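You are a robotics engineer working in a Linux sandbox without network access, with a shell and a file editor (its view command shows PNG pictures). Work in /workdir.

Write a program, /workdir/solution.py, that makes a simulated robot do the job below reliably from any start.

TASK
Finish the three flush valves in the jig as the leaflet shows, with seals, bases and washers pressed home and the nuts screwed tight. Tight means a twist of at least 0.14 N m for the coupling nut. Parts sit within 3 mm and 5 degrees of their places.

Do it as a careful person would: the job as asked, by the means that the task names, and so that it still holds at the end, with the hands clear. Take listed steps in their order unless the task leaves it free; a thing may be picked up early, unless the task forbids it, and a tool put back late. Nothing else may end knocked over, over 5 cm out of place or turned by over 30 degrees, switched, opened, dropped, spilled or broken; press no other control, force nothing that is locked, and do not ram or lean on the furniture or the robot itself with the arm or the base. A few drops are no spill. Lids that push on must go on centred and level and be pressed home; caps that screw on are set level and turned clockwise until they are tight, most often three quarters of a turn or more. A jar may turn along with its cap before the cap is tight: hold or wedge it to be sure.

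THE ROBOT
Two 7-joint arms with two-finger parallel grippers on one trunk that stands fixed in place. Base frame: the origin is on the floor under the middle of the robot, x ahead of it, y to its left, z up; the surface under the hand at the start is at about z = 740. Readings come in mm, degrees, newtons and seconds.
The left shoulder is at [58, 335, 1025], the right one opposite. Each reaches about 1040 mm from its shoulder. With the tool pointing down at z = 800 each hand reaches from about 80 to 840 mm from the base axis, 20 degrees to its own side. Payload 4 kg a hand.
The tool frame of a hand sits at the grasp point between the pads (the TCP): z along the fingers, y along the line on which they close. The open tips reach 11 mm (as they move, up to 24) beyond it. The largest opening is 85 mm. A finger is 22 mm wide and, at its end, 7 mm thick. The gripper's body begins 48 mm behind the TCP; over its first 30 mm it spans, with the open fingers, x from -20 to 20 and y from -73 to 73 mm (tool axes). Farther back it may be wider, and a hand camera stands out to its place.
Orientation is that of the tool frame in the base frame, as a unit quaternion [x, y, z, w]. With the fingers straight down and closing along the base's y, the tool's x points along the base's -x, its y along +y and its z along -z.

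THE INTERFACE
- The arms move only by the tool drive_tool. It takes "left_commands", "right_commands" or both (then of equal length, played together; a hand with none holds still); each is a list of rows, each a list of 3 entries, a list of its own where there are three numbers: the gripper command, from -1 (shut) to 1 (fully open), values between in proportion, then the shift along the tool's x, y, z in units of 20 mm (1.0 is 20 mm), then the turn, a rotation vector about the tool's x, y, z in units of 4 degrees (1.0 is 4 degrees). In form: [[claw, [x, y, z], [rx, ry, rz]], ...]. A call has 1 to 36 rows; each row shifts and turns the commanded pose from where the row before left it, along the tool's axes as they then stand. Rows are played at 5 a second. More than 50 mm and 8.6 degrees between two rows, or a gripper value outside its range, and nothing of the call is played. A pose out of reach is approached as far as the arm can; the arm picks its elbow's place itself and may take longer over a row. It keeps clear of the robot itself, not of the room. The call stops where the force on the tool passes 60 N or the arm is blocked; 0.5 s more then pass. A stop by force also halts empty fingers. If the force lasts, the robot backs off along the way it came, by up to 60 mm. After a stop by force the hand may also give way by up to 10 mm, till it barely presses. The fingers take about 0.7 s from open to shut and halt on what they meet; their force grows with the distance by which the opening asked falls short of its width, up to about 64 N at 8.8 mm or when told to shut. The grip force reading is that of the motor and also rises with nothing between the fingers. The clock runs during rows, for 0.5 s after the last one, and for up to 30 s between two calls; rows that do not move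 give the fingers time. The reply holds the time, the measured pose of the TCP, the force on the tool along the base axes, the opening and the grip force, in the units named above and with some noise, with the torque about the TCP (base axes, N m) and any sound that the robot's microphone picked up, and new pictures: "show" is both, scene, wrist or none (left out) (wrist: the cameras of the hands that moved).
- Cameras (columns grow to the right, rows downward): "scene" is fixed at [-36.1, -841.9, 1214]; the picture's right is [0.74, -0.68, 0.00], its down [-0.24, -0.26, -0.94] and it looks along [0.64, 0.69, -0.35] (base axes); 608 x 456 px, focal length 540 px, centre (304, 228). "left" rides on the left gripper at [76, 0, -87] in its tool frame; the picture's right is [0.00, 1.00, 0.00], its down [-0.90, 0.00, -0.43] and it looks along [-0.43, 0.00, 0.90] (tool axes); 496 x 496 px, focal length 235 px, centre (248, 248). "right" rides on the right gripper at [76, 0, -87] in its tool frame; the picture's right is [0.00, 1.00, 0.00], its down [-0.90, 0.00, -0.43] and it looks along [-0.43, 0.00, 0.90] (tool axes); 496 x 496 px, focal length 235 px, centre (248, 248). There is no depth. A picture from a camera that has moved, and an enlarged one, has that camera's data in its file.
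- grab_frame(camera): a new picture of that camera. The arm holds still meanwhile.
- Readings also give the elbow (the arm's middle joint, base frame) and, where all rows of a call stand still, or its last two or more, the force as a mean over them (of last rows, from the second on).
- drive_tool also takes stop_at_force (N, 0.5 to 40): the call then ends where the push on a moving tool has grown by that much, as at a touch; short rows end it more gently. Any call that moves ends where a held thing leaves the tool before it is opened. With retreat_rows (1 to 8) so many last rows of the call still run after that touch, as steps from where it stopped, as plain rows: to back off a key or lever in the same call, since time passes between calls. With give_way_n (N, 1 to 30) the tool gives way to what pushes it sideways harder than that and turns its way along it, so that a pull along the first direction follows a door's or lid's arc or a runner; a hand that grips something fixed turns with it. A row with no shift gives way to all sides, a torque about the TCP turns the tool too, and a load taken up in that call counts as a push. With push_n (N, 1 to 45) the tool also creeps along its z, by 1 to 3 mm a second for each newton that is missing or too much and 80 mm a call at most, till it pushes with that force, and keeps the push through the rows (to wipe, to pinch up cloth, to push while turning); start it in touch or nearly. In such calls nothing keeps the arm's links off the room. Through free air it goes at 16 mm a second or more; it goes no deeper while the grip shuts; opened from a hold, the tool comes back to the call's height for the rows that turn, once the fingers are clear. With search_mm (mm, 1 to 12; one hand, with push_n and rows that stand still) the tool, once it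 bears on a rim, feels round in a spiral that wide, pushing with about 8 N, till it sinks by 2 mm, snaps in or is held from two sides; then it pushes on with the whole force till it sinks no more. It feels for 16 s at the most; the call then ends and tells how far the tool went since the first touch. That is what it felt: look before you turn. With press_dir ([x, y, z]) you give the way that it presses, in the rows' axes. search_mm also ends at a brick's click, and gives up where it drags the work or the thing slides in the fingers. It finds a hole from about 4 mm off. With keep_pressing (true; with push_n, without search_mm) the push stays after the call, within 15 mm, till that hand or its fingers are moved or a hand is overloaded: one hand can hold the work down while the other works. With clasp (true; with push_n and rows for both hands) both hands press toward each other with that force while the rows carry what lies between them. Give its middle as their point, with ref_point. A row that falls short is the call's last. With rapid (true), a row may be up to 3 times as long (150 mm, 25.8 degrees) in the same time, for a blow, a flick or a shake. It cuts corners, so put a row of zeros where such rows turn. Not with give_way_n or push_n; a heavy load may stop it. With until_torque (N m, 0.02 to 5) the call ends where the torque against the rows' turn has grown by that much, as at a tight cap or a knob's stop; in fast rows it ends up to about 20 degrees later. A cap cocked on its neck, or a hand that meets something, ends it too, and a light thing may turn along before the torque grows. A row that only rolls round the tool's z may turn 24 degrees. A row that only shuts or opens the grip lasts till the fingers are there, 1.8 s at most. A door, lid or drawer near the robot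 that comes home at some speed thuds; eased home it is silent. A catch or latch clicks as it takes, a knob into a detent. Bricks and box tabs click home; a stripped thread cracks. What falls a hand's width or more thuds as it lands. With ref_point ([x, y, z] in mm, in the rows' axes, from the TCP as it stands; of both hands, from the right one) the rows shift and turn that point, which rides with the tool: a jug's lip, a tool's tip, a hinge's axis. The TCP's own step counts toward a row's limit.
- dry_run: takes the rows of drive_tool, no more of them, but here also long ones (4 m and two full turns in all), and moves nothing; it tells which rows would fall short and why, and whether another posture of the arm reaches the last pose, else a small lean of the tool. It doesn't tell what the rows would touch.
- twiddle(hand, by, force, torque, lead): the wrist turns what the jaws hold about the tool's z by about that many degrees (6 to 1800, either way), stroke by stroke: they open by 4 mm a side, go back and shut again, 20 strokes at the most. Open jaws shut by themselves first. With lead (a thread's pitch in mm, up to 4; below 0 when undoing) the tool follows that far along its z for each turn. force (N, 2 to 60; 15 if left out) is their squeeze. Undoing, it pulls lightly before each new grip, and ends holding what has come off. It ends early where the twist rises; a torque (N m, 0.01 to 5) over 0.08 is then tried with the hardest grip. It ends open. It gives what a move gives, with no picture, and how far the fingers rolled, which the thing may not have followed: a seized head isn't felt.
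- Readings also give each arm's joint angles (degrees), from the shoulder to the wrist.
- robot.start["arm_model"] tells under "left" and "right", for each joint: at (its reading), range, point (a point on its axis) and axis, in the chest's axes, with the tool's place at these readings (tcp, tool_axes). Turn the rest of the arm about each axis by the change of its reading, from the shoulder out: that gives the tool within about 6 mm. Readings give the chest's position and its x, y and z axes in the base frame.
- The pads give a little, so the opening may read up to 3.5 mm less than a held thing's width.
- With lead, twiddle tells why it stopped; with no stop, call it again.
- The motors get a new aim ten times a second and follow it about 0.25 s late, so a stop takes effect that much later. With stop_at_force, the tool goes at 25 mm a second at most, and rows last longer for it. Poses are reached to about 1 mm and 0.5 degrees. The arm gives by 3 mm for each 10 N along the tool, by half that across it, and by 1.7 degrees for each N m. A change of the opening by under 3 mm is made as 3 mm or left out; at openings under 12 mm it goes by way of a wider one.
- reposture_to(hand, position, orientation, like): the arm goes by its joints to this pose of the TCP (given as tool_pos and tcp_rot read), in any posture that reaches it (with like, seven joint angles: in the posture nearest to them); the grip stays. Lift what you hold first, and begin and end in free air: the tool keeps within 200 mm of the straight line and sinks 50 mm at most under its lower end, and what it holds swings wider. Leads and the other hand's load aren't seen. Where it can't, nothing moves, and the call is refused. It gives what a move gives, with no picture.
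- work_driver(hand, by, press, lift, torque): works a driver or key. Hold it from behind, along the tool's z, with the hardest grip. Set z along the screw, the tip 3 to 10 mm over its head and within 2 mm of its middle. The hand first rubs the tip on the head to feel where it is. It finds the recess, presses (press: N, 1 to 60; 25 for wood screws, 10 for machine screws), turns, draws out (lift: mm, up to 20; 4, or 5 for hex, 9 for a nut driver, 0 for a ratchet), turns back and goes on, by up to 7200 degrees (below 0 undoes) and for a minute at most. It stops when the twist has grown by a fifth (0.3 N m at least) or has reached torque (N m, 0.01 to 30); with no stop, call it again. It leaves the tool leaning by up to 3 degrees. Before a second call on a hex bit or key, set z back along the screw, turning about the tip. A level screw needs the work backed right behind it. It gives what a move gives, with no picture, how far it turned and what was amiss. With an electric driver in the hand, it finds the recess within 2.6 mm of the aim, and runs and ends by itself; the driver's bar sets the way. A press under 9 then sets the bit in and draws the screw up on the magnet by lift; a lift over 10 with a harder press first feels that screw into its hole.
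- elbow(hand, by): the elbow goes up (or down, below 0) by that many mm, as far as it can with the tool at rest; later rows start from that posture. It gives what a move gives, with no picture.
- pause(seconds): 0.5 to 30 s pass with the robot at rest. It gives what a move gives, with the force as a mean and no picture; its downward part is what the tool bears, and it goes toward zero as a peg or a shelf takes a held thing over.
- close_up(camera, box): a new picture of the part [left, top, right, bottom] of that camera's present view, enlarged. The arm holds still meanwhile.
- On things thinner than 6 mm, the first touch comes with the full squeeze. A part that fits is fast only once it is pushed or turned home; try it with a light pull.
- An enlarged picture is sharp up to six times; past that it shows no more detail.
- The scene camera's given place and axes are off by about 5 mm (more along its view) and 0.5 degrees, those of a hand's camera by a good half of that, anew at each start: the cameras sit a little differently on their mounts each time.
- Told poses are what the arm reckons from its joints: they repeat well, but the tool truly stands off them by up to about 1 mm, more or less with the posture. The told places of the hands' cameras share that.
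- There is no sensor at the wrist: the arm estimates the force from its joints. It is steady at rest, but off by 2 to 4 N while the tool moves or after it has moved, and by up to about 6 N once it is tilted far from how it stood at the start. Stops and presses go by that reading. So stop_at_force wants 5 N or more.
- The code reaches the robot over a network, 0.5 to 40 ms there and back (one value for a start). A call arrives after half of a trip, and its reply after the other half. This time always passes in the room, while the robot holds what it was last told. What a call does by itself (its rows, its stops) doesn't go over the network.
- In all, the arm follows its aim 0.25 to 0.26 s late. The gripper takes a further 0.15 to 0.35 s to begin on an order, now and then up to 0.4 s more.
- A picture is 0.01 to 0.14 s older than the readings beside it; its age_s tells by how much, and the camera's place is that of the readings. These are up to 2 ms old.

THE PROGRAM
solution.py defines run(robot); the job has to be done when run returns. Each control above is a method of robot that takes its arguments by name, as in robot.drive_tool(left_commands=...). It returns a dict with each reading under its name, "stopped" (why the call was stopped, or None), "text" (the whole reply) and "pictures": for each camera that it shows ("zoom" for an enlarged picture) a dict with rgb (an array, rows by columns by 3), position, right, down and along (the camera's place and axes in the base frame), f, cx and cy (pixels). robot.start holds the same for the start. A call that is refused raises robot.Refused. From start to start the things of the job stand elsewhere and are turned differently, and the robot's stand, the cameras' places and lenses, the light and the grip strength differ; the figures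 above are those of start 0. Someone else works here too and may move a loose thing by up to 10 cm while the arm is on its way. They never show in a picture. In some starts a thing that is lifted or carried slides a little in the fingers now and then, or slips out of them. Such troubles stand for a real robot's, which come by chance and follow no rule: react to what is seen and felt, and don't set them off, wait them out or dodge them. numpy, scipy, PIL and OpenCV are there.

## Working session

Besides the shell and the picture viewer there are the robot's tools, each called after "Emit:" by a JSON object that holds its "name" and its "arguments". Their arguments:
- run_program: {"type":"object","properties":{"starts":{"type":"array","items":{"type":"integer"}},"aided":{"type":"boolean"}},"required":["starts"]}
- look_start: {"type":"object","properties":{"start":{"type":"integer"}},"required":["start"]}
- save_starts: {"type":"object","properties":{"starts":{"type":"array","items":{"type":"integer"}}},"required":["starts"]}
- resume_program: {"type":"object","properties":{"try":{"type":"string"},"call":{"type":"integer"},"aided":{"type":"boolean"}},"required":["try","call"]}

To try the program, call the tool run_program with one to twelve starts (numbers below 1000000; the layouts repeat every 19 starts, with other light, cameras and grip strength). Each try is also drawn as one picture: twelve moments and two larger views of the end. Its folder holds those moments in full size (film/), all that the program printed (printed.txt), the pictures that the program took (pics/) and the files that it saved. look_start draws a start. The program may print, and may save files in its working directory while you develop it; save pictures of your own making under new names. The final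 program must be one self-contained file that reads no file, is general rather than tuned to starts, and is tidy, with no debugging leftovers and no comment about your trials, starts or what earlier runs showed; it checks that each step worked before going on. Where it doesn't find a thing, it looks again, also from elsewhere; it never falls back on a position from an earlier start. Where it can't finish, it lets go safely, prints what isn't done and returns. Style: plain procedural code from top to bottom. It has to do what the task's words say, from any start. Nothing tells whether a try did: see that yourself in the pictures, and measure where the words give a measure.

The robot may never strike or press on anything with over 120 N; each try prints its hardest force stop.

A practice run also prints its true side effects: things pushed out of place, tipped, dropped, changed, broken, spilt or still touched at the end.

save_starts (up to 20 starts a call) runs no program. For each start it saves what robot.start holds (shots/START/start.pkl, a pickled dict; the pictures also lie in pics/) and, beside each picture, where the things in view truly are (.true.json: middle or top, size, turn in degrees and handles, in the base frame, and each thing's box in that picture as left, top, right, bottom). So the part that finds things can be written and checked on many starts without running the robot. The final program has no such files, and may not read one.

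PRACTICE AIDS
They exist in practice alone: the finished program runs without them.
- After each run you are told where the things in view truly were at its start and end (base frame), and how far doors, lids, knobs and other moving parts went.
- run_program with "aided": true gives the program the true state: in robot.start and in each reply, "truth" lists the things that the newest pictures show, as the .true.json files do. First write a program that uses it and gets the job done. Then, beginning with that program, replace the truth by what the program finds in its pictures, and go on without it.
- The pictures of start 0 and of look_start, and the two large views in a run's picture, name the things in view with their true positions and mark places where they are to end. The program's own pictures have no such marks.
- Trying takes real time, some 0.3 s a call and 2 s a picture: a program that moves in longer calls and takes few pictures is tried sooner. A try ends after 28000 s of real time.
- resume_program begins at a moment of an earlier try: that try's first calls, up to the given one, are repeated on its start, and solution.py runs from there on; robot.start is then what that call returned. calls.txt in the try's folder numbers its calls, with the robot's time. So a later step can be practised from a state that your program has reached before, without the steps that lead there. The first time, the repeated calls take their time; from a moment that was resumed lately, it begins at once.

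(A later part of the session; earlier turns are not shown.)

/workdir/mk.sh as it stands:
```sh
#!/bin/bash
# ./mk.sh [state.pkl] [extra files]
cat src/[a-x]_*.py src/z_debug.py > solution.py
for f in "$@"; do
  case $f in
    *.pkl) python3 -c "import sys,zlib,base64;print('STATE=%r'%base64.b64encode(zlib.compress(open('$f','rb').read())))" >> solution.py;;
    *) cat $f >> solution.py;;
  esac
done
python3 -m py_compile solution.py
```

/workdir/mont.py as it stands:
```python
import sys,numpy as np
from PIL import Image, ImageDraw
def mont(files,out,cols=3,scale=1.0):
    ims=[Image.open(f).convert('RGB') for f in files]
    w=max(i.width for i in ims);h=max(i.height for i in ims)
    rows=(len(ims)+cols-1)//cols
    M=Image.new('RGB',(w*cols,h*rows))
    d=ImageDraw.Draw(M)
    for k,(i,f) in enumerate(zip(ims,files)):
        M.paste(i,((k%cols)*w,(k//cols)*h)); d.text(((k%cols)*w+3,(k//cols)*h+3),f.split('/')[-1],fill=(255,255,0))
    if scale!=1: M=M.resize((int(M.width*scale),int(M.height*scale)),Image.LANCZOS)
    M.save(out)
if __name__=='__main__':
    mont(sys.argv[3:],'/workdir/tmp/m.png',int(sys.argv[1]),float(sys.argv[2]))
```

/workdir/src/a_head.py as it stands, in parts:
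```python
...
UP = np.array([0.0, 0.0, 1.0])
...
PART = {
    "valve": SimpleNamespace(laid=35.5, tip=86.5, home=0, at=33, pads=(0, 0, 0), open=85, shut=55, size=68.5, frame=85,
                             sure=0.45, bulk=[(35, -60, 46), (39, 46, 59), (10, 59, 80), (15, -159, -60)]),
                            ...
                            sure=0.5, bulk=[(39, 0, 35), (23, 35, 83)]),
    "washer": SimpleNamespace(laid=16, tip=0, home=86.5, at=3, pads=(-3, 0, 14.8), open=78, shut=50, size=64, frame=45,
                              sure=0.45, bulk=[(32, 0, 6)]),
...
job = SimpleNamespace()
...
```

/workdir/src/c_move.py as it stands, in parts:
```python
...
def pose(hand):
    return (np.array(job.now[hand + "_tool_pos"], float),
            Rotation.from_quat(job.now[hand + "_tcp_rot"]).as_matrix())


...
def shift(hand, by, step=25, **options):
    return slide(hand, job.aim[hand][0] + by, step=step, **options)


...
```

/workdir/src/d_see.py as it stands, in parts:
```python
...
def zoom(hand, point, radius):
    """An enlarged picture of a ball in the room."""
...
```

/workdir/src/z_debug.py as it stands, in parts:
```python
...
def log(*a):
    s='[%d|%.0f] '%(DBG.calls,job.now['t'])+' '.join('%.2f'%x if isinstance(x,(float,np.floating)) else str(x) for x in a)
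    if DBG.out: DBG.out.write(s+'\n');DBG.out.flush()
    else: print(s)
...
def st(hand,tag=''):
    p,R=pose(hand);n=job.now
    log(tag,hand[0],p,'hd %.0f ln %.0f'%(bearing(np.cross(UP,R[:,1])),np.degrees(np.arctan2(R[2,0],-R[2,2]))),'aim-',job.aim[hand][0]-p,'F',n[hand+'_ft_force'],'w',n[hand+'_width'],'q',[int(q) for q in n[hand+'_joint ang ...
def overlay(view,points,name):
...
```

Emit:
{"name": "run_program", "arguments": {"starts": [1,0,2], "aided": true}}

```text
start 1: the program ran to its end; ended at 966 s after 556 calls; force stops 0; side effects: none; picture: runs/027_start1/film.png
truly, at the start (base frame, mm): unsealed flush valve middle [449.0, 485.0, 776.0], turned -91.0 degrees; unsealed flush valve middle [461.0, 374.0, 776.0], turned -88.0 degrees; unsealed flush valve middle [473.0, 263.0, 776.0], turned -85.0 degrees; orange seal middle [279.0, -176.0, 761.0], turned -83.0 degrees; valve base middle [634.0, 9.0, 782.0], turned -26.0 degrees; rubber washer middle [369.0, -166.0, 759.0], turned -83.0 degrees; coupling nut middle [289.0, -40.0, 750.0], turned 162.0 degrees; orange seal middle [292.0, -284.0, 761.0], turned -83.0 degrees; valve base middle [682.0, -338.0, 782.0], turned 102.0 degrees; rubber washer middle [381.0, -273.0, 759.0], turned -83.0 degrees; coupling nut middle [579.0, -310.0, 750.0], turned -123.0 degrees; orange seal middle [304.0, -391.0, 761.0], turned -83.0 degrees; valve base middle [694.0, -191.0, 782.0], turned 158.0 degrees; rubber washer middle [394.0, -381.0, 759.0], turned -83.0 degrees; coupling nut middle [498.0, -433.0, 750.0], turned -76.0 degrees; unsealed valve stem middle [461.0, 262.0, 775.0], slid to -0.0 (shut 0.0, open -32.0)
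truly, at the end (base frame, mm): unsealed flush valve middle [500.0, 135.0, 909.0], turned -178.0 degrees; unsealed flush valve middle [500.0, 30.0, 909.0], turned -178.0 degrees; unsealed flush valve middle [500.0, -75.0, 909.0], turned -170.0 degrees; orange seal middle [502.0, 135.0, 987.0], turned 53.0 degrees; valve base middle [502.0, 135.0, 1003.0], turned -101.0 degrees; rubber washer middle [502.0, 135.0, 999.0], turned -9.0 degrees; coupling nut middle [289.0, -40.0, 750.0], turned 162.0 degrees; valve base middle [502.0, -74.0, 1003.0], turned 106.0 degrees; rubber washer middle [501.0, 30.0, 999.0], turned -160.0 degrees; coupling nut middle [579.0, -310.0, 750.0], turned -123.0 degrees; valve base middle [501.0, 30.0, 1003.0], turned 164.0 degrees; rubber washer middle [399.0, -379.0, 759.0], turned -88.0 degrees; coupling nut middle [498.0, -433.0, 750.0], turned -76.0 degrees; seal board middle [339.0, -278.0, 752.0], turned -83.0 degrees; unsealed valve stem middle [500.0, -75.0, 897.0], slid to -0.1 (shut 0.0, open -32.0); unsealed valve stem middle [500.0, 135.0, 897.0], slid to -0.2 (shut 0.0, open -32.0)
truly, parts that move: unsealed valve stem slides from 0 (shut) to -32 (open) mm: -0 at the start, -32 to -0 on the way, -0.2 at the end
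Trouble: the washer is no longer in the right hand
Trouble: the washer is no longer in the right hand
Trouble: the washer is no longer in the right hand
Trouble: the washer is no longer in the right hand
Trouble: the washer is no longer in the right hand
CRASH Trouble('giving up') attempt
steps done 11 real 924 s

start 0: the program ran to its end; ended at 657 s after 410 calls; force stops 0; side effects: none; picture: runs/027_start0/film.png
truly, at the start (base frame, mm): unsealed flush valve middle [599.0, 535.0, 776.0], turned -91.0 degrees; unsealed flush valve middle [611.0, 424.0, 776.0], turned -88.0 degrees; unsealed flush valve middle [623.0, 313.0, 776.0], turned -85.0 degrees; orange seal middle [432.0, -150.0, 761.0], turned -91.0 degrees; valve base middle [846.0, -28.0, 782.0], turned 122.0 degrees; rubber washer middle [522.0, -152.0, 759.0], turned -91.0 degrees; coupling nut middle [529.0, 158.0, 750.0], turned 70.0 degrees; orange seal middle [430.0, -258.0, 761.0], turned -91.0 degrees; valve base middle [655.0, -130.0, 782.0], turned 51.0 degrees; rubber washer middle [520.0, -260.0, 759.0], turned -91.0 degrees; coupling nut middle [758.0, -272.0, 750.0], turned -45.0 degrees; orange seal middle [427.0, -366.0, 761.0], turned -91.0 degrees; valve base middle [805.0, -440.0, 782.0], turned -133.0 degrees; rubber washer middle [517.0, -368.0, 759.0], turned -91.0 degrees; coupling nut middle [627.0, -425.0, 750.0], turned -103.0 degrees; unsealed valve stem middle [611.0, 312.0, 775.0], slid to -0.0 (shut 0.0, open -32.0)
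truly, at the end (base frame, mm): unsealed flush valve middle [650.0, 185.0, 909.0], turned -177.0 degrees; unsealed flush valve middle [650.0, 80.0, 909.0], turned -176.0 degrees; valve base middle [651.0, 185.0, 1003.0], turned 116.0 degrees; rubber washer middle [526.0, -150.0, 759.0], turned -86.0 degrees; coupling nut middle [529.0, 158.0, 750.0], turned 70.0 degrees; valve base middle [651.0, 80.0, 1003.0], turned 47.0 degrees; rubber washer middle [514.0, -256.0, 759.0], turned -87.0 degrees; coupling nut middle [758.0, -272.0, 750.0], turned -45.0 degrees; rubber washer middle [502.0, -364.0, 759.0], turned -96.0 degrees; coupling nut middle [627.0, -425.0, 750.0], turned -103.0 degrees; seal board middle [468.0, -252.0, 752.0], turned -96.0 degrees; unsealed valve stem middle [649.0, -25.0, 897.0], slid to -0.2 (shut 0.0, open -32.0); unsealed valve stem middle [650.0, 80.0, 897.0], slid to -0.2 (shut 0.0, open -32.0); unsealed valve stem middle [650.0, 185.0, 896.0], slid to -0.3 (shut 0.0, open -32.0)
truly, parts that move: unsealed valve stem slides from 0 (shut) to -32 (open) mm: -0 at the start, -32 to 70 on the way, -0.3 at the end
Trouble: the valve does not go down into its cup
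Trouble: the washer is no longer in the right hand
Trouble: the washer is no longer in the right hand
Trouble: the washer is no longer in the right hand
Trouble: the washer is no longer in the right hand
Trouble: the washer is no longer in the right hand
CRASH Trouble('giving up') attempt
steps done 9 real 652 s

start 2: the program ran to its end; ended at 867 s after 518 calls; force stops 0; side effects: none; picture: runs/027_start2/film.png
truly, at the start (base frame, mm): unsealed flush valve middle [549.0, 485.0, 776.0], turned -91.0 degrees; unsealed flush valve middle [561.0, 374.0, 776.0], turned -88.0 degrees; unsealed flush valve middle [573.0, 263.0, 776.0], turned -85.0 degrees; orange seal middle [397.0, -168.0, 761.0], turned -92.0 degrees; valve base middle [799.0, -305.0, 782.0], turned 17.0 degrees; rubber washer middle [486.0, -172.0, 759.0], turned -92.0 degrees; coupling nut middle [464.0, -61.0, 750.0], turned -73.0 degrees; orange seal middle [392.0, -276.0, 761.0], turned -92.0 degrees; valve base middle [861.0, -89.0, 782.0], turned -179.0 degrees; rubber washer middle [482.0, -280.0, 759.0], turned -92.0 degrees; coupling nut middle [587.0, -240.0, 750.0], turned 35.0 degrees; orange seal middle [388.0, -384.0, 761.0], turned -92.0 degrees; valve base middle [693.0, -483.0, 782.0], turned 68.0 degrees; rubber washer middle [477.0, -388.0, 759.0], turned -92.0 degrees; coupling nut middle [530.0, -527.0, 750.0], turned 65.0 degrees; seal board middle [437.0, -278.0, 752.0], turned -92.0 degrees
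truly, at the end (base frame, mm): unsealed flush valve middle [600.0, 30.0, 910.0], turned -179.0 degrees; unsealed flush valve middle [600.0, 135.0, 909.0], turned -176.0 degrees; unsealed flush valve middle [600.0, -75.0, 909.0], turned -174.0 degrees; orange seal middle [600.0, 134.0, 987.0], turned -16.0 degrees; valve base middle [601.0, 30.0, 1003.0], turned 22.0 degrees; rubber washer middle [500.0, -172.0, 759.0], turned -96.0 degrees; coupling nut middle [464.0, -61.0, 750.0], turned -73.0 degrees; orange seal middle [601.0, 30.0, 987.0], turned 13.0 degrees; valve base middle [600.0, 134.0, 1003.0], turned -172.0 degrees; rubber washer middle [600.0, 134.0, 999.0], turned -128.0 degrees; coupling nut middle [587.0, -240.0, 750.0], turned 35.0 degrees; valve base middle [601.0, -76.0, 1003.0], turned 73.0 degrees; rubber washer middle [450.0, -381.0, 759.0], turned -104.0 degrees; coupling nut middle [530.0, -527.0, 750.0], turned 65.0 degrees; seal board middle [430.0, -266.0, 752.0], turned -103.0 degrees; unsealed valve stem middle [600.0, -75.0, 897.0], slid to -0.2 (shut 0.0, open -32.0)
truly, parts that move: unsealed valve stem slides from 0 (shut) to -32 (open) mm: -0 at the start, -32 to -0 on the way, -0.2 at the end
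Trouble: the valve is no longer in the left hand
Trouble: the washer is no longer in the right hand
Trouble: the washer is no longer in the right hand
Trouble: the washer is no longer in the right hand
Trouble: the washer does not go onto the left valve
Trouble: the washer is no longer in the right hand
Trouble: the washer is no longer in the right hand
Trouble: the washer is no longer in the right hand
Trouble: the washer is no longer in the right hand
Trouble: the washer is no longer in the right hand
CRASH Trouble('giving up') attempt
steps done 10 real 842 s
```

```bash
cd /workdir && grep -v " far \|  plan \|stock " runs/027_start1/log.txt | cut -c1-190 | sed -e 's/aim- \[[^]]*\]//' -e 's/ q \[.*//' | sed -n '9,95p'
```

```text
[28|69] travel r [ 429.7 -440.1 1100.2] hd 0 ln 18  F [-0.3, 0.5, 1.1] w 85.10
[28|69] ===== fit_valve right valve real 56
[31|76] travel l [489.8 265.6 998.4] hd 3 ln -7  F [0.1, -2.1, 0.3] w 85.10
[34|81] travel l [505.5 266.1 856.7] hd 3 ln -12  F [0.1, -2.3, 0.0] w 85.10
[36|82] fit valve [472.9 264.  776.1] moved [ 0.2 -0.   0.6] axis [57.1  3. ] share 0.86 o1 TRUTH err [-0.1  1.   0.1] tilt 86 yaw -85.0
[40|89] grip 55 l [505.7 265.8 778.8] hd 3 ln -11  F [0.0, -2.2, 2.2] w 72.30
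[45|102] travel l [ 501.2  -73.3 1148. ] hd -100 ln 75  F [-2.0, -0.4, 2.5] w 72.30
[47|103] fit hanging valve [ 503.6  -74.6 1116.8] moved [ 2.8 -0.6  1.3] axis [-2.  1.] share 0.84 o2 TRUTH err [-0.4  0.4 -0.2] tilt 2 yaw -161.0
[47|103] hold [ 1.5 -1.6  0. ] lean 74.5 roll 1.9
[51|116] grip 85 l [498.4 -75.9 940.4] hd -100 ln 75  F [-0.8, -0.5, 2.6] w 84.80
[52|116] fit valve [499.9 -74.6 909.8] moved [-0.9 -0.   0.3] axis [ 1.2 -1.2] share 0.74 o3 TRUTH err [-0.1  0.4 -0.2] tilt 2 yaw -159.0
[54|127] travel r [ 401.6 -234.6  838.1] hd 65 ln 70  F [0.0, -0.4, 2.2] w 85.10
[56|128] fit valve [498.3 -73.4 910.1] moved [-2.5  1.2  0.6] axis [ 0.1 -0.1] share 0.52 o4 TRUTH err [-1.7  1.6  0.1] tilt 2 yaw -159.0
[56|128] loop -162.4 merit 0.78 o5
[58|130] grip 64 l [499.6 -75.7 940. ] hd -72 ln 74  F [0.7, 1.5, 2.0] w 69.10
[60|133] grip 85 l [498.6 -75.5 940.3] hd -90 ln 74  F [1.0, -1.9, 0.9] w 85.10
[61|133] fit valve [497.6 -73.1 909.5] moved [-3.2  1.4  0. ] axis [ 0.1 -0.1] share 0.62 o6 TRUTH err [-2.4  1.9 -0.5] tilt 2 yaw -176.0
[61|133] loop 172.6 merit 0.67 o7
[63|135] grip 64 l [499.2 -74.8 940. ] hd -90 ln 74  F [0.1, 0.8, 2.4] w 68.80
[65|137] grip 85 l [498.7 -76.  940.6] hd -83 ln 75  F [-0.4, 0.1, 0.9] w 84.80
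[66|137] fit valve [496.4 -72.5 908.9] moved [-4.4  2.1 -0.6] axis [ 0.1 -0.1] share 0.54 o8 TRUTH err [-2.6  3.5 -1.1] tilt 2 yaw -168.0
[66|137] loop -176.9 merit 0.68 o9
[68|139] grip 64 l [498.4 -75.4 939.9] hd -87 ln 74  F [-0.9, -0.7, 1.5] w 68.00
[70|141] grip 85 l [498.5 -75.6 940.3] hd -90 ln 74  F [-2.3, -0.9, 1.9] w 85.10
[71|141] fit valve [496.6 -72.6 908.7] moved [-4.2  1.9 -0.8] axis [ 0.1 -0.1] share 0.58 o10 TRUTH err [-2.4  2.4 -1.3] tilt 2 yaw -171.0
[71|141] loop -179.9 merit 0.67 o11
[72|142] ===== fit_valve middle valve real 118
[73|151] travel l [476.  374.9 998.9] hd 0 ln -6  F [-0.2, -0.6, 0.6] w 85.10
[76|155] travel l [493.2 375.3 856.8] hd -0 ln -12  F [-2.0, -1.3, -0.4] w 85.10
[78|156] fit valve [460.7 375.6 776.2] moved [ 0.3 -0.1  0.7] axis [57.2  0. ] share 0.85 o12 TRUTH err [-0.3  0.6  0.2] tilt 86 yaw -88.0
[82|163] grip 55 l [494.3 375.9 779.6] hd 0 ln -11  F [-1.6, -1.2, 3.1] w 68.50
[86|176] travel l [ 501.1   31.4 1148.7] hd -100 ln 75  F [-0.6, -0.4, 2.8] w 68.50
[88|177] fit hanging valve [ 500.9   30.1 1118.8] moved [ 0.3 -0.   3.5] axis [0.3 0.5] share 0.80 o13 TRUTH err [-0.1  1.1 -0.2] tilt 0 yaw -160.0
[88|177] hold [ 2.9 -0.   0.4] lean 74.9 roll 0.1
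[92|190] grip 85 l [501.5  33.2 940. ] hd -100 ln 75  F [-0.9, -1.1, 3.0] w 85.10
[93|190] fit valve [499.6  30.9 909.5] moved [-1.   0.4 -0. ] axis [-0.2 -0.4] share 0.68 o14 TRUTH err [-0.4  0.9  0.5] tilt 1 yaw -159.0
[96|202] travel r [357.4  19.4 860. ] hd 5 ln 50  F [-0.6, -0.6, 2.5] w 85.10
[98|203] fit valve [500.7  29.2 909.2] moved [ 0.  -1.2 -0.3] axis [-0.  -0.1] share 0.86 o15 TRUTH err [ 0.7 -0.8  0.2] tilt 1 yaw -159.0
[98|203] loop -156.9 merit 0.50 o16
[100|206] grip 64 l [500.   33.5 940.3] hd -67 ln 75  F [-1.1, -0.8, 2.3] w 69.10
[102|209] grip 85 l [501.4  33.1 940.1] hd -90 ln 75  F [-0.8, -2.4, 2.3] w 85.10
[103|209] fit valve [500.5  29.6 908.5] moved [-0.1 -0.9 -1. ] axis [-0.  -0.1] share 0.91 o17 TRUTH err [ 0.5 -0.4 -0.5] tilt 1 yaw 177.0
[103|209] loop 176.6 merit 0.87 o18
[105|211] grip 64 l [501.3  33.1 940.3] hd -90 ln 75  F [-0.8, -2.1, 2.1] w 69.10
[107|213] grip 85 l [500.5  33.2 940.2] hd -86 ln 75  F [-1.6, -0.9, 3.4] w 85.10
[108|213] fit valve [500.7  29.7 910.2] moved [ 0.1 -0.7  0.7] axis [ 0.  -0.1] share 0.55 o19 TRUTH err [ 0.7 -0.3  1.2] tilt 1 yaw -179.0
[108|213] loop -179.9 merit 0.96 o20
[109|214] ===== fit_valve left valve real 175
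[110|222] travel l [464.5 485.3 998.8] hd -3 ln -6  F [-1.8, -2.5, 0.9] w 85.10
[113|227] travel l [481.2 484.9 857. ] hd -3 ln -12  F [-0.2, -2.5, 0.8] w 85.10
[115|228] fit valve [448.8 486.6 776.4] moved [0.2 0.1 0.9] axis [57.1 -3. ] share 0.84 o21 TRUTH err [-0.2  0.6  0.4] tilt 86 yaw -91.0
[119|235] grip 55 l [482.7 484.6 779.6] hd -3 ln -11  F [-1.9, -1.4, 3.8] w 72.30
[123|246] travel l [ 500.7  136.4 1148.8] hd -100 ln 75  F [0.0, -0.4, 2.2] w 72.30
[125|248] fit hanging valve [ 503.3  134.7 1117. ] moved [ 2.5 -0.7  2.2] axis [-2.5  1. ] share 0.75 o22 TRUTH err [-0.7  0.7 -0. ] tilt 3 yaw -161.0
[125|248] hold [ 1.4 -1.4  0.8] lean 74.6 roll 2.1
[128|259] grip 85 l [498.1 135.5 941.7] hd -100 ln 75  F [-1.5, -0.4, 1.2] w 85.10
[129|259] fit valve [499.9 135.6 909.4] moved [-0.6  0.1 -0.1] axis [ 0.5 -0.1] share 0.73 o23 TRUTH err [-0.1  0.6  0.4] tilt 1 yaw -161.0
[130|261] travel r [364.1  94.8 860.5] hd 20 ln 50  F [0.1, -1.2, 2.9] w 85.10
[132|262] fit valve [501.  133.9 909.6] moved [ 0.5 -1.5  0.1] axis [ 0.  -0.1] share 0.62 o24 TRUTH err [ 1.  -1.1  0.6] tilt 1 yaw -161.0
[132|262] loop -160.9 merit 0.94 o25
[134|266] grip 64 l [499.5 136.1 941.3] hd -71 ln 74  F [-0.2, 2.0, 0.7] w 69.10
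[136|268] grip 85 l [497.8 134.8 942.1] hd -90 ln 74  F [-0.2, -1.1, 0.5] w 85.10
[137|268] fit valve [500.2 136.1 909.3] moved [-0.3  0.7 -0.2] axis [ 0.  -0.1] share 0.47 o26 TRUTH err [ 0.2  1.1 -0.7] tilt 2 yaw -179.0
[137|268] loop 179.1 merit 0.54 o27
[140|276] travel l [ 430.3  439.9 1100.4] hd 0 ln 18  F [-0.1, -2.8, 1.0] w 85.10
[140|276] ===== fit_push left valve seal real 230
[140|276] leans {25: 0, 30: -2, 35: -4, 40: -6, 20: -2, 15: -4, 10: -6}
[141|279] grip 75 r [364.1  94.5 860.5] hd 20 ln 50  F [0.5, -0.6, 2.5] w 75.20
[144|288] travel r [313.4 -85.7 966.9] hd -110 ln 30  F [-0.4, -2.0, 1.1] w 75.20
[147|295] travel r [ 280.7 -173.7  817.4] hd -110 ln 25  F [-0.6, 0.4, 0.6] w 75.20
[149|296] fit seal [ 279.1 -177.1  757.6] moved [-0.4 -0.1 -1.4] axis [-0.  0.] share 0.98 o28 TRUTH err [ 0.1 -1.1 -1.6] tilt 0 yaw -83.0
[153|302] grip 48 r [ 280.2 -174.5  771.5] hd -110 ln 25  F [0.8, 0.1, 1.6] w 57.60
[157|312] travel r [ 443.2  109.7 1026.8] hd 25 ln 25  F [-1.3, -0.1, 0.6] w 57.60
[159|313] fit seal [ 446.4  109.5 1013.5] moved [ 0.3 -1.   0.6] axis [ 1.4 -0.9] share 0.86 o29 TRUTH err [-0.5 -1.6 -1.8] tilt 2 yaw 52.0
[159|313] hold [-2.6  1.2 11.7] lean 25.9 roll 1.4
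[160|313] fit valve [499.9 133.3 908.9] moved [-0.7 -2.1 -0.6] axis [ 1.  -1.3] share 0.95 o30 TRUTH err [-0.1 -1.7 -1.1] tilt 2 yaw -179.0
[165|320] lower 0.9 r [497.4 131.9 998.6] hd 25 ln 26  F [0.6, 1.8, 2.9] w 57.60
[167|321]    >> drive_tool heard: snap F [-1.6, -1.2, 21.1] 21
[170|325] press True r [497.9 132.1 996.8] hd 25 ln 27  F [-0.3, 2.1, 4.5] w 57.60
[171|326] grip 75 r [497.8 131.8 996.1] hd 25 ln 26  F [-1.0, 1.1, 2.0] w 74.90
[174|328] fit seal [500.8 132.3 983.4] moved [-0.2  0.5 -1.1] axis [ 1.1 -0.6] share 1.00 o31 TRUTH err [-0.2 -1.7 -1.8] tilt 1 yaw 52.0
[174|328] ===== fit_push middle valve seal real 281
[174|328] leans {25: 0, 30: -2, 35: -4, 40: -6, 20: -2, 15: -4, 10: -6}
[177|342] travel r [ 376.3 -332.7  967.5] hd 150 ln 30  F [-0.7, 0.4, 0.9] w 74.90
[180|348] travel r [ 294.7 -285.5  816.9] hd 150 ln 25  F [-0.8, -0.3, 0.6] w 74.90
[182|349] fit seal [ 291.8 -284.1  758.1] moved [ 0.1 -0.3 -0.9] axis [ 0. -0.] share 0.98 o32 TRUTH err [-0.2 -0.1 -1.1] tilt 0 yaw -83.0
[186|354] grip 48 r [ 294.7 -286.3  772.5] hd 150 ln 25  F [-1.2, 0.4, 0.3] w 57.30
```

```bash
cd /workdir && cat > lg.sh <<'E'
#!/bin/bash
# lg.sh RUN FROMCALL TOCALL
grep -v " far \|  plan \|stock \|leans " runs/$1/log.txt | awk -F'[][|]' -v a=${2:-0} -v b=${3:-99999} '{if($2+0>=a && $2+0<=b)print}' | sed -e 's/aim- \[[^]]*\] //' -e 's/ q \[.*//' -e 's/|[0-9]*\]/]/' -e 's/  */ /g' -e 's/\[ /[/g' -e 's/ \]/]/g' | cut -c1-${4:-200}
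E
chmod +x lg.sh; grep -n "=====\|TROUBLE" runs/027_start1/log.txt | cut -c1-80; ./lg.sh 027_start1 236 275
```

```text
26:[28|69] ===== fit_valve right valve real 56
62:[72|142] ===== fit_valve middle valve real 118
91:[109|214] ===== fit_valve left valve real 175
114:[140|276] ===== fit_push left valve seal real 230
146:[174|328] ===== fit_push middle valve seal real 281
173:[204|382] ===== fit_push right valve seal real 339
196:[235|433] ===== fit_push left valve base real 409
222:[270|486] ===== fit_push middle valve base real 477
246:[304|534] ===== fit_push right valve base real 535
268:[333|577] ===== fit_push left valve washer real 585
302:[373|640] ===== fit_push middle valve washer real 651
333:[412|706] ===== fit_push right valve washer real 710
345:[424|729] TROUBLE the washer is no longer in the right hand
347:[426|731] ===== fit_push right valve washer real 732
369:[456|789] TROUBLE the washer is no longer in the right hand
371:[458|791] ===== fit_push right valve washer real 781
393:[489|848] TROUBLE the washer is no longer in the right hand
395:[491|850] ===== fit_push right valve washer real 830
417:[521|906] TROUBLE the washer is no longer in the right hand
419:[523|908] ===== fit_push right valve washer real 877
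441:[554|964] TROUBLE the washer is no longer in the right hand
[236] grip 70 r [498.9 -79.1 1043.3] hd 25 ln 24 F [-0.7, 0.8, 0.7] w 70.40
[239] travel r [650.4 -85.7 948.3] hd 100 ln 30 F [-0.5, -0.1, 2.5] w 70.40
[242] travel r [634.1 5.6 852.2] hd 100 ln 25 F [-1.2, 1.0, 1.7] w 70.40
[244] fit base [634.1 8.6 740.2] moved [0.5 0.5 0.2] axis [0.1 -0.] share 0.91 o40 TRUTH err [0.2 -0.5 -0.3] tilt 0 yaw -26.0
[247] grip 0 r [634.4 6. 807.4] hd 100 ln 25 F [0.2, 1.2, 1.5] w 46.10
[251] travel r [435.8 99.7 1077.9] hd 25 ln 25 F [0.3, -0.3, 1.4] w 46.10
[253] fit base [439.5 101.2 1010.2] moved [1.9 -0.1 -0.5] axis [0.6 -0.5] share 0.91 o41 TRUTH err [-0.1 -1.2 -1.3] tilt 1 yaw -102.0
[253] hold [1.5 1. 6.9] lean 25.0 roll 0.0
[254] fit valve [499.5 133.1 909.6] moved [-0.9 0.5 0.7] axis [1. -0.8] share 0.98 o42 TRUTH err [-0.5 -1.9 -0.4] tilt 1 yaw -179.0
[259] lower 0.7 r [497.1 131.9 1029.4] hd 25 ln 25 F [0.0, 0.3, 3.6] w 46.10
[263] >> drive_tool heard: snap F [-4.6, -4.7, 33.0] 33
[266] press True r [498.5 132.8 1027.9] hd 25 ln 26 F [0.5, 2.1, 4.1] w 46.10
[267] grip 70 r [497.1 131.8 1025.2] hd 25 ln 25 F [-0.4, 1.0, 2.3] w 70.70
[270] fit base [501. 133.5 960.8] moved [0.5 1.2 -0.3] axis [1.1 -0.3] share 0.81 o43 TRUTH err [-0.2 -1.6 -0.7] tilt 1 yaw -101.0
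[270] ===== fit_push middle valve base real 477
[273] travel r [602.9 -224.1 948.2] hd 20 ln 30 F [-1.5, 1.7, 0.5] w 70.70
```

```bash
cd /workdir && ./lg.sh 027_start1 333 458; python3 mont.py 4 0.55 $(ls runs/027_start1/o0{52,53,54,55,56,57,58,59,60,61,62,63}*)
```

```text
[333] fit base [501.2 -75.4 960.6] moved [0.1 0.6 -0.3] axis [1. 0.3] share 0.92 o51 TRUTH err [-0.1 -1.1 -0.9] tilt 1 yaw 106.0
[333] ===== fit_push left valve washer real 585
[337] grip 78 r [320.4 -83.8 964.1] hd -60 ln 30 F [-0.9, -0.1, 2.6] w 78.40
[337] travel r [320.4 -83.8 964.1] hd -60 ln 30 F [-0.9, -0.1, 2.6] w 78.40
[340] travel r [367.3 -163.9 818.4] hd -60 ln 25 F [-0.2, -0.6, 2.1] w 78.40
[342] fit washer [369.1 -167.4 755.2] moved [0. -0.8 -0.8] axis [0. -0.] share 0.92 o52 TRUTH err [0.1 -1.4 -0.8] tilt 0 yaw -83.0
[346] grip 50 r [367.3 -163.7 772.9] hd -60 ln 25 F [-1.1, -0.7, 1.1] w 64.00
[351] travel r [439. 114.7 1085.7] hd 15 ln 25 F [-0.1, 1.1, 0.9] w 64.00
[353] fit washer [441.8 115.1 1067.6] moved [-1. -0.7 -0.2] axis [1.4 -0.3] share 0.62 o53 TRUTH err [-0.1 -1. -2.4] tilt 1 yaw -9.0
[353] hold [-3.6 0.7 14.8] lean 26.3 roll -0.1
[354] fit base [500.6 133.6 960.7] moved [0.1 1.2 -0.4] axis [1.3 -0.1] share 0.83 o54 TRUTH err [-0.4 -1.5 -0.8] tilt 1 yaw -101.0
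[359] lower 3.1 r [498.5 133.4 1016.7] hd 15 ln 26 F [-1.1, -0.2, 2.2] w 64.00
[359] press False r [498.5 133.4 1016.7] hd 15 ln 26 F [-1.1, -0.2, 2.2] w 64.00
[360] grip 78 r [498.5 133.4 1016.6] hd 15 ln 26 F [-0.8, 0.1, 1.5] w 78.40
[362] grip 50 r [501.2 134. 1043.2] hd 15 ln 26 F [-0.2, 1.6, 1.9] w 50.40
[367] >> drive_tool heard: snap F [-0.9, 0.3, 18.8] 21
[368] >> drive_tool stopped in row 1 (right hand): the held thing left the tool F [0.2, 1.5, 1.4] 
[368] press True r [501.1 134.6 1025.7] hd 15 ln 26 F [0.2, 1.5, 1.4] w 49.30
[370] grip 78 r [500.9 134.2 1031.2] hd 15 ln 26 F [-0.1, 0.9, 0.6] w 78.10
[373] fit washer [501.5 133.7 994.2] moved [-0.4 0.3 -1.5] axis [0.9 -0.] share 1.00 o55 TRUTH err [-0.5 -1.3 -1.8] tilt 1 yaw -9.0
[373] ===== fit_push middle valve washer real 651
[376] travel r [397.1 -368.8 964.1] hd 100 ln 30 F [-1.0, 0.1, 1.6] w 78.10
[379] travel r [382.4 -276.8 818.4] hd 100 ln 25 F [-0.4, -0.2, 2.0] w 78.10
[381] fit washer [381.2 -274. 755.4] moved [-0.2 -0. -0.6] axis [-0. 0.] share 0.91 o56 TRUTH err [0.2 -1. -0.6] tilt 0 yaw -83.0
[385] grip 50 r [381.1 -278.5 773.3] hd 100 ln 25 F [-2.0, 0.9, 1.8] w 61.60
[390] travel r [442.5 0.6 1086.3] hd 25 ln 25 F [-0.3, 1.3, 2.0] w 63.70
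[392] fit washer [447.8 2.1 1069.9] moved [1.1 0.2 1.4] axis [0.4 0.2] share 0.71 o57 TRUTH err [-0.2 -0.9 -2.1] tilt 0 yaw -159.0
[392] hold [-0.7 1.1 14.5] lean 25.2 roll -0.4
[393] fit base [500.5 28.5 960.5] moved [0.2 0.5 -0.9] axis [1.1 -0.] share 0.81 o58 TRUTH err [0.3 -1.5 -1.] tilt 1 yaw 163.0
[398] lower 4.5 r [496.9 28.1 1016.5] hd 25 ln 24 F [-1.0, 0.1, 0.6] w 63.70
[398] press False r [496.9 28.1 1016.5] hd 25 ln 24 F [-1.0, 0.1, 0.6] w 63.70
[399] grip 78 r [496.3 27.3 1016.5] hd 25 ln 24 F [-0.5, 0.5, 0.6] w 78.40
[401] grip 50 r [501.4 27.5 1043.] hd 25 ln 24 F [-0.7, 1.0, 0.7] w 50.40
[406] >> drive_tool heard: snap F [-2.5, -2.3, 18.9] 21
[407] >> drive_tool stopped in row 1 (right hand): the held thing left the tool F [-0.9, 0.1, 2.4] 
[407] press True r [502. 28.7 1025.3] hd 25 ln 25 F [-0.9, 0.1, 2.4] w 49.30
[409] grip 78 r [501.8 28.6 1030.7] hd 25 ln 25 F [-0.3, -0.1, -0.1] w 78.40
[412] fit washer [501. 28.7 994.] moved [-0.5 0.3 -1.4] axis [0.9 0.] share 1.00 o59 TRUTH err [0. -1.3 -2.] tilt 1 yaw -160.0
[412] ===== fit_push right valve washer real 710
[415] travel r [376.7 -476.3 964.6] hd 80 ln 30 F [0.7, 1.3, 1.2] w 78.40
[418] travel r [393.6 -384.3 818.6] hd 80 ln 25 F [0.1, 1.7, 1.9] w 78.40
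[420] fit washer [393.9 -380.5 755.6] moved [-0.5 0.2 -0.4] axis [0. 0.1] share 0.92 o60 TRUTH err [-0.1 0.5 -0.4] tilt 0 yaw -83.0
[424] grip 50 r [393.2 -385.2 774.1] hd 80 ln 25 F [-0.2, 1.4, 3.0] w 51.20
[424] TROUBLE the washer is no longer in the right hand
[425] grip 78 r [393.3 -384.1 773.1] hd 80 ln 25 F [-0.2, 1.5, 1.4] w 78.10
[426] ===== fit_push right valve washer real 732
[427] travel l [429.9 440.2 1100.1] hd -0 ln 18 F [1.7, -2.8, -0.7] w 85.10
[431] travel r [429.6 -440.1 1099.9] hd -0 ln 18 F [-0.3, 1.1, 1.0] w 78.10
[436] travel l [589.7 129.8 1139.5] hd -20 ln 25 F [0.4, -0.2, 1.3] w 85.10
[441] travel l [430.2 439.5 1100.1] hd 0 ln 18 F [0.4, -3.3, 1.6] w 85.10
[444] travel r [660. -199.4 1139.8] hd 15 ln 25 F [-1.3, -0.3, 0.3] w 78.10
[448] travel r [378.2 -475.4 964.8] hd 80 ln 30 F [-0.1, 1.3, 0.8] w 78.10
[451] travel r [394.8 -383.9 818.5] hd 80 ln 25 F [-1.5, 0.0, 1.1] w 78.10
[453] fit washer [394.8 -380.4 755.2] moved [-0.3 0.2 -0.8] axis [-0. 0.1] share 0.91 o61 TRUTH err [-0.2 -0.4 -0.8] tilt 0 yaw -84.0
[456] grip 50 r [393.7 -384.2 773.3] hd 80 ln 25 F [-1.8, 1.4, 3.7] w 50.90
[456] TROUBLE the washer is no longer in the right hand
[457] grip 78 r [393.7 -384.2 772.4] hd 80 ln 25 F [-0.7, 1.4, 1.7] w 78.40
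[458] ===== fit_push right valve washer real 781
```

View /workdir/tmp/m.png

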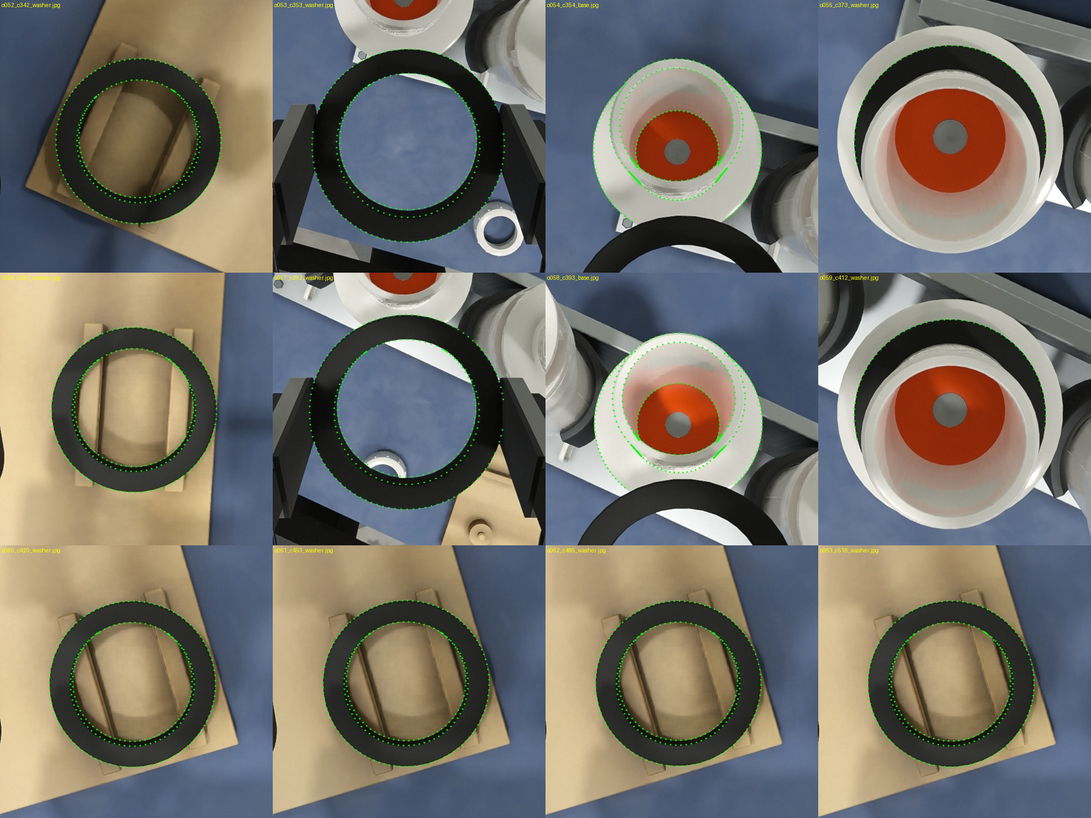

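```bash
cd /workdir && cat > x_a.py <<'E'
_g=grip
def grip(h,o):
    if o==50 and not job.held[h]:
        cv2.imwrite('a0.jpg',zoom(h,pose(h)[0],60).rgb[...,::-1])
        for k,w in enumerate((66,62,58,54,50)):
            _g(h,w);log('ff',job.now['right_finger_force']);cv2.imwrite('a%d.jpg'%(k+1),zoom(h,pose(h)[0],60).rgb[...,::-1])
        shift(h,40*UP,5);st(h);cv2.imwrite('a6.jpg',zoom(h,pose(h)[0],60).rgb[...,::-1])
        raise RuntimeError('end')
    return _g(h,o)
E
./mk.sh runs/027_start1/state_412.pkl x_a.py; sed -n '410,414p' runs/027_start1/calls.txt | cut -c1-150
```

```text
410 704.9 s drive_tool
411 705.9 s pause
412 705.9 s close_up
413 708.3 s reposture_to
414 712.8 s reposture_to
```

Emit:
{"name": "resume_program", "arguments": {"try": "027_start1", "call": 412, "aided": true}}

```text
start 1: the program ran to its end; ended at 734 s after 24 calls; force stops 0; side effects: vj washer3 is still touched; picture: runs/028_start1/film.png
truly, at the start (base frame, mm): unsealed flush valve middle [449.0, 485.0, 776.0], turned -91.0 degrees; unsealed flush valve middle [461.0, 374.0, 776.0], turned -88.0 degrees; unsealed flush valve middle [473.0, 263.0, 776.0], turned -85.0 degrees; orange seal middle [279.0, -176.0, 761.0], turned -83.0 degrees; valve base middle [634.0, 9.0, 782.0], turned -26.0 degrees; rubber washer middle [369.0, -166.0, 759.0], turned -83.0 degrees; coupling nut middle [289.0, -40.0, 750.0], turned 162.0 degrees; orange seal middle [292.0, -284.0, 761.0], turned -83.0 degrees; valve base middle [682.0, -338.0, 782.0], turned 102.0 degrees; rubber washer middle [381.0, -273.0, 759.0], turned -83.0 degrees; coupling nut middle [579.0, -310.0, 750.0], turned -123.0 degrees; orange seal middle [304.0, -391.0, 761.0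], turned -83.0 degrees; valve base middle [694.0, -191.0, 782.0], turned 158.0 degrees; rubber washer middle [394.0, -381.0, 759.0], turned -83.0 degrees; coupling nut middle [498.0, -433.0, 750.0], turned -76.0 degrees; unsealed valve stem middle [461.0, 262.0, 775.0], slid to -0.0 (shut 0.0, open -32.0)
truly, at the end (base frame, mm): unsealed flush valve middle [500.0, 135.0, 909.0], turned -178.0 degrees; unsealed flush valve middle [500.0, 30.0, 909.0], turned -178.0 degrees; unsealed flush valve middle [500.0, -75.0, 909.0], turned -170.0 degrees; orange seal middle [502.0, 135.0, 987.0], turned 53.0 degrees; valve base middle [502.0, 135.0, 1003.0], turned -101.0 degrees; rubber washer middle [502.0, 135.0, 999.0], turned -9.0 degrees; coupling nut middle [289.0, -40.0, 750.0], turned 162.0 degrees; valve base middle [502.0, -74.0, 1003.0], turned 106.0 degrees; rubber washer middle [501.0, 30.0, 999.0], turned -160.0 degrees; coupling nut middle [579.0, -310.0, 750.0], turned -123.0 degrees; valve base middle [501.0, 30.0, 1003.0], turned 164.0 degrees; rubber washer middle [394.0, -381.0, 799.0], turned -84.0 degrees; coupling nut middle [498.0, -433.0, 750.0], turned -76.0 degrees; seal board middle [336.0, -279.0, 752.0], turned -83.0 degrees; unsealed valve stem middle [500.0, -75.0, 897.0], slid to -0.1 (shut 0.0, open -32.0); unsealed valve stem middle [500.0, 135.0, 897.0], slid to -0.2 (shut 0.0, open -32.0)
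truly, parts that move: unsealed valve stem slides from 0 (shut) to -32 (open) mm: -0 at the start, -32 to -0 on the way, -0.2 at the end
[ WARN:0@543.145] global loadsave.cpp:1063 imwrite_ Unsupported depth image for selected encoder is fallbacked to CV_8U.
CRASH RuntimeError('end') grip
steps done 11 real 551 s
```

```bash
cd /workdir && ./lg.sh 028_start1 420 | head -20; python3 mont.py 4 0.55 runs/028_start1/a[0-6].jpg
```

```text
[420] fit washer [393.9 -380.5 755.3] moved [-0.2 0.2 -0.7] axis [0. 0.1] share 0.94 o1 TRUTH err [-0.1 0.5 -0.7] tilt 0 yaw -83.0
[425] grip 66 r [392.9 -384.1 772.8] hd 80 ln 25 F [0.4, 0.1, 1.0] w 66.40
[425] ff 0.10
[427] grip 62 r [392.9 -384.2 772.9] hd 80 ln 25 F [0.1, 0.0, 1.2] w 62.40
[427] ff 0.00
[429] grip 58 r [392.9 -384.3 773.] hd 80 ln 25 F [0.2, -0.1, 1.5] w 56.80
[429] ff 1.10
[431] grip 54 r [392.9 -384.3 773.1] hd 80 ln 25 F [0.1, -0.1, 1.4] w 53.10
[431] ff 1.70
[433] grip 50 r [393.1 -384.3 773.4] hd 80 ln 25 F [-0.3, 0.7, 2.0] w 49.90
[433] ff 3.50
[435] r [392.9 -384.1 813.2] hd 80 ln 25 F [0.3, 0.8, 0.5] w 49.90
```

View /workdir/tmp/m.png

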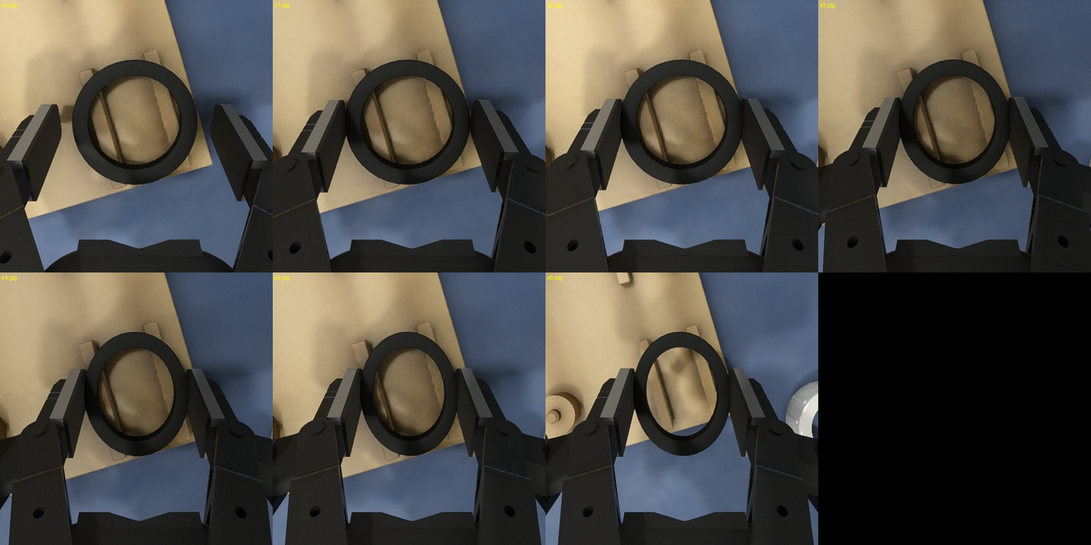

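```bash
cd /workdir && sed -i 's/pads=(-3, 0, 14.8), open=78, shut=50, size=64/pads=(-3, 0, 14.8), open=78, shut=61.5, size=63/; s/home=0, at=33,/home=0, at=30,/' src/a_head.py && sed -i "s/'w',n\[hand+'_width'\],/'w',n[hand+'_width'],'ff',n[hand+'_finger_force'],/" src/z_debug.py && cat > x_once.py <<'E'
def _attempt(step,*a): return step(*a)
E
./mk.sh runs/027_start1/state_412.pkl x_once.py
```

```text
(no output)
```

Emit:
{"name": "resume_program", "arguments": {"try": "027_start1", "call": 412, "aided": true}}

```text
start 1: the program ran to its end; ended at 788 s after 51 calls; force stops 0; side effects: vj nut1 is still touched; picture: runs/029_start1/film.png
truly, at the start (base frame, mm): unsealed flush valve middle [449.0, 485.0, 776.0], turned -91.0 degrees; unsealed flush valve middle [461.0, 374.0, 776.0], turned -88.0 degrees; unsealed flush valve middle [473.0, 263.0, 776.0], turned -85.0 degrees; orange seal middle [279.0, -176.0, 761.0], turned -83.0 degrees; valve base middle [634.0, 9.0, 782.0], turned -26.0 degrees; rubber washer middle [369.0, -166.0, 759.0], turned -83.0 degrees; coupling nut middle [289.0, -40.0, 750.0], turned 162.0 degrees; orange seal middle [292.0, -284.0, 761.0], turned -83.0 degrees; valve base middle [682.0, -338.0, 782.0], turned 102.0 degrees; rubber washer middle [381.0, -273.0, 759.0], turned -83.0 degrees; coupling nut middle [579.0, -310.0, 750.0], turned -123.0 degrees; orange seal middle [304.0, -391.0, 761.0], turned -83.0 degrees; valve base middle [694.0, -191.0, 782.0], turned 158.0 degrees; rubber washer middle [394.0, -381.0, 759.0], turned -83.0 degrees; coupling nut middle [498.0, -433.0, 750.0], turned -76.0 degrees; unsealed valve stem middle [461.0, 262.0, 775.0], slid to -0.0 (shut 0.0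, open -32.0)
truly, at the end (base frame, mm): unsealed flush valve middle [500.0, 135.0, 909.0], turned -178.0 degrees; unsealed flush valve middle [500.0, 30.0, 909.0], turned -178.0 degrees; unsealed flush valve middle [500.0, -75.0, 909.0], turned -170.0 degrees; valve base middle [502.0, 135.0, 1003.0], turned -101.0 degrees; rubber washer middle [502.0, 135.0, 999.0], turned -9.0 degrees; coupling nut middle [288.0, -41.0, 861.0], turned 162.0 degrees; valve base middle [501.0, -76.0, 1003.0], turned 107.0 degrees; rubber washer middle [501.0, 30.0, 999.0], turned -160.0 degrees; coupling nut middle [579.0, -310.0, 750.0], turned -123.0 degrees; valve base middle [501.0, 30.0, 1003.0], turned 164.0 degrees; rubber washer middle [501.0, -76.0, 999.0], turned -140.0 degrees; coupling nut middle [498.0, -433.0, 750.0], turned -76.0 degrees; unsealed valve stem middle [499.0, -75.0, 897.0], slid to -0.2 (shut 0.0, open -32.0); unsealed valve stem middle [500.0, 30.0, 897.0], slid to -0.2 (shut 0.0, open -32.0); seal board middle [336.0, -279.0, 752.0], turned -83.0 degrees; unsealed valve stem middle [500.0, 135.0, 897.0], slid to -0.2 (shut 0.0, open -32.0)
truly, parts that move: unsealed valve stem slides from 0 (shut) to -32 (open) mm: -0 at the start, -0.2 to -0 on the way, -0.2 at the end
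CRASH Trouble('the loop of the right valve is out of reach') pinch_loop
steps done 12 real 73 s
```

```bash
cd /workdir && ./lg.sh 029_start1 420 | grep -v '^ \|^Trace' | head -40; python3 mont.py 4 0.55 runs/029_start1/o*.jpg
```

```text
[420] fit washer [394. -380.6 755.4] moved [-0.2 -0. -0.6] axis [-0. 0.1] share 0.92 o1 TRUTH err [-0. 0.4 -0.6] tilt 0 yaw -83.0
[423] grip 62 r [393.2 -384. 773.1] hd 80 ln 25 F [0.2, 0.9, 2.5] w 61.10 ff 0.30
[427] travel r [445.6 -101.5 1085.3] hd 25 ln 24 F [-0.3, 2.0, 1.9] w 61.60 ff 0.30
[429] fit washer [449.6 -100.8 1063.6] moved [0.8 -0.5 -4.4] axis [6. 6.6] share 0.72 o2 TRUTH err [-0.1 -0.5 -5.5] tilt 1 yaw -139.0
[429] hold [-4. 0.8 19.2] lean 32.4 roll -3.4
[430] fit base [501. -75.5 960.4] moved [-0. 0.4 -0.5] axis [1.1 0.3] share 0.84 o3 TRUTH err [-0.2 -1.3 -1.1] tilt 1 yaw 106.0
[435] lower 0.9 r [495.9 -79.6 1017.8] hd 25 ln 31 F [-0.5, -0.6, 2.8] w 63.70 ff 7.50
[435] press False r [495.9 -79.6 1017.8] hd 25 ln 31 F [-0.5, -0.6, 2.8] w 63.70 ff 7.50
[436] grip 78 r [495.3 -79.1 1017.7] hd 25 ln 31 F [-0.7, 0.0, 1.9] w 78.10 ff 0.00
[438] grip 50 r [499.3 -77.5 1042.2] hd 25 ln 31 F [-0.3, -0.1, 0.6] w 49.90 ff 0.00
[442] >> drive_tool heard: snap F [0.3, -0.9, 13.9] 15
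[444] press True r [499.5 -77.5 1026.1] hd 25 ln 31 F [0.5, 0.9, 3.4] w 49.90 ff 1.00
[446] grip 78 r [499.5 -77.8 1031.6] hd 25 ln 31 F [0.0, 1.2, 0.9] w 78.10 ff 0.00
[449] fit washer [500.4 -77.1 993.6] moved [-1.3 -1.6 -1.8] axis [1.1 0.4] share 0.90 o4 TRUTH err [-0.5 -1.1 -2.4] tilt 1 yaw -140.0
[449] ===== fit_nut right valve real 53
[452] travel r [233.5 -19.7 961.8] hd -20 ln 20 F [-0.7, 0.5, 1.6] w 78.10 ff 0.00
[455] travel r [286.3 -39.6 808.5] hd -30 ln 25 F [-0.4, 0.6, 2.2] w 78.10 ff 0.00
[457] fit nut [289.6 -41.8 739.3] moved [0.1 0.1 -0.7] axis [-0.1 0.] share 0.78 o5 TRUTH err [0.6 -1.8 -0.7] tilt 0 yaw 162.0
[461] grip 0 r [286.5 -40.6 763.7] hd -30 ln 25 F [0.0, 0.5, 0.7] w 57.90 ff 48.10
[463] TROUBLE the loop of the right valve is out of reach
```

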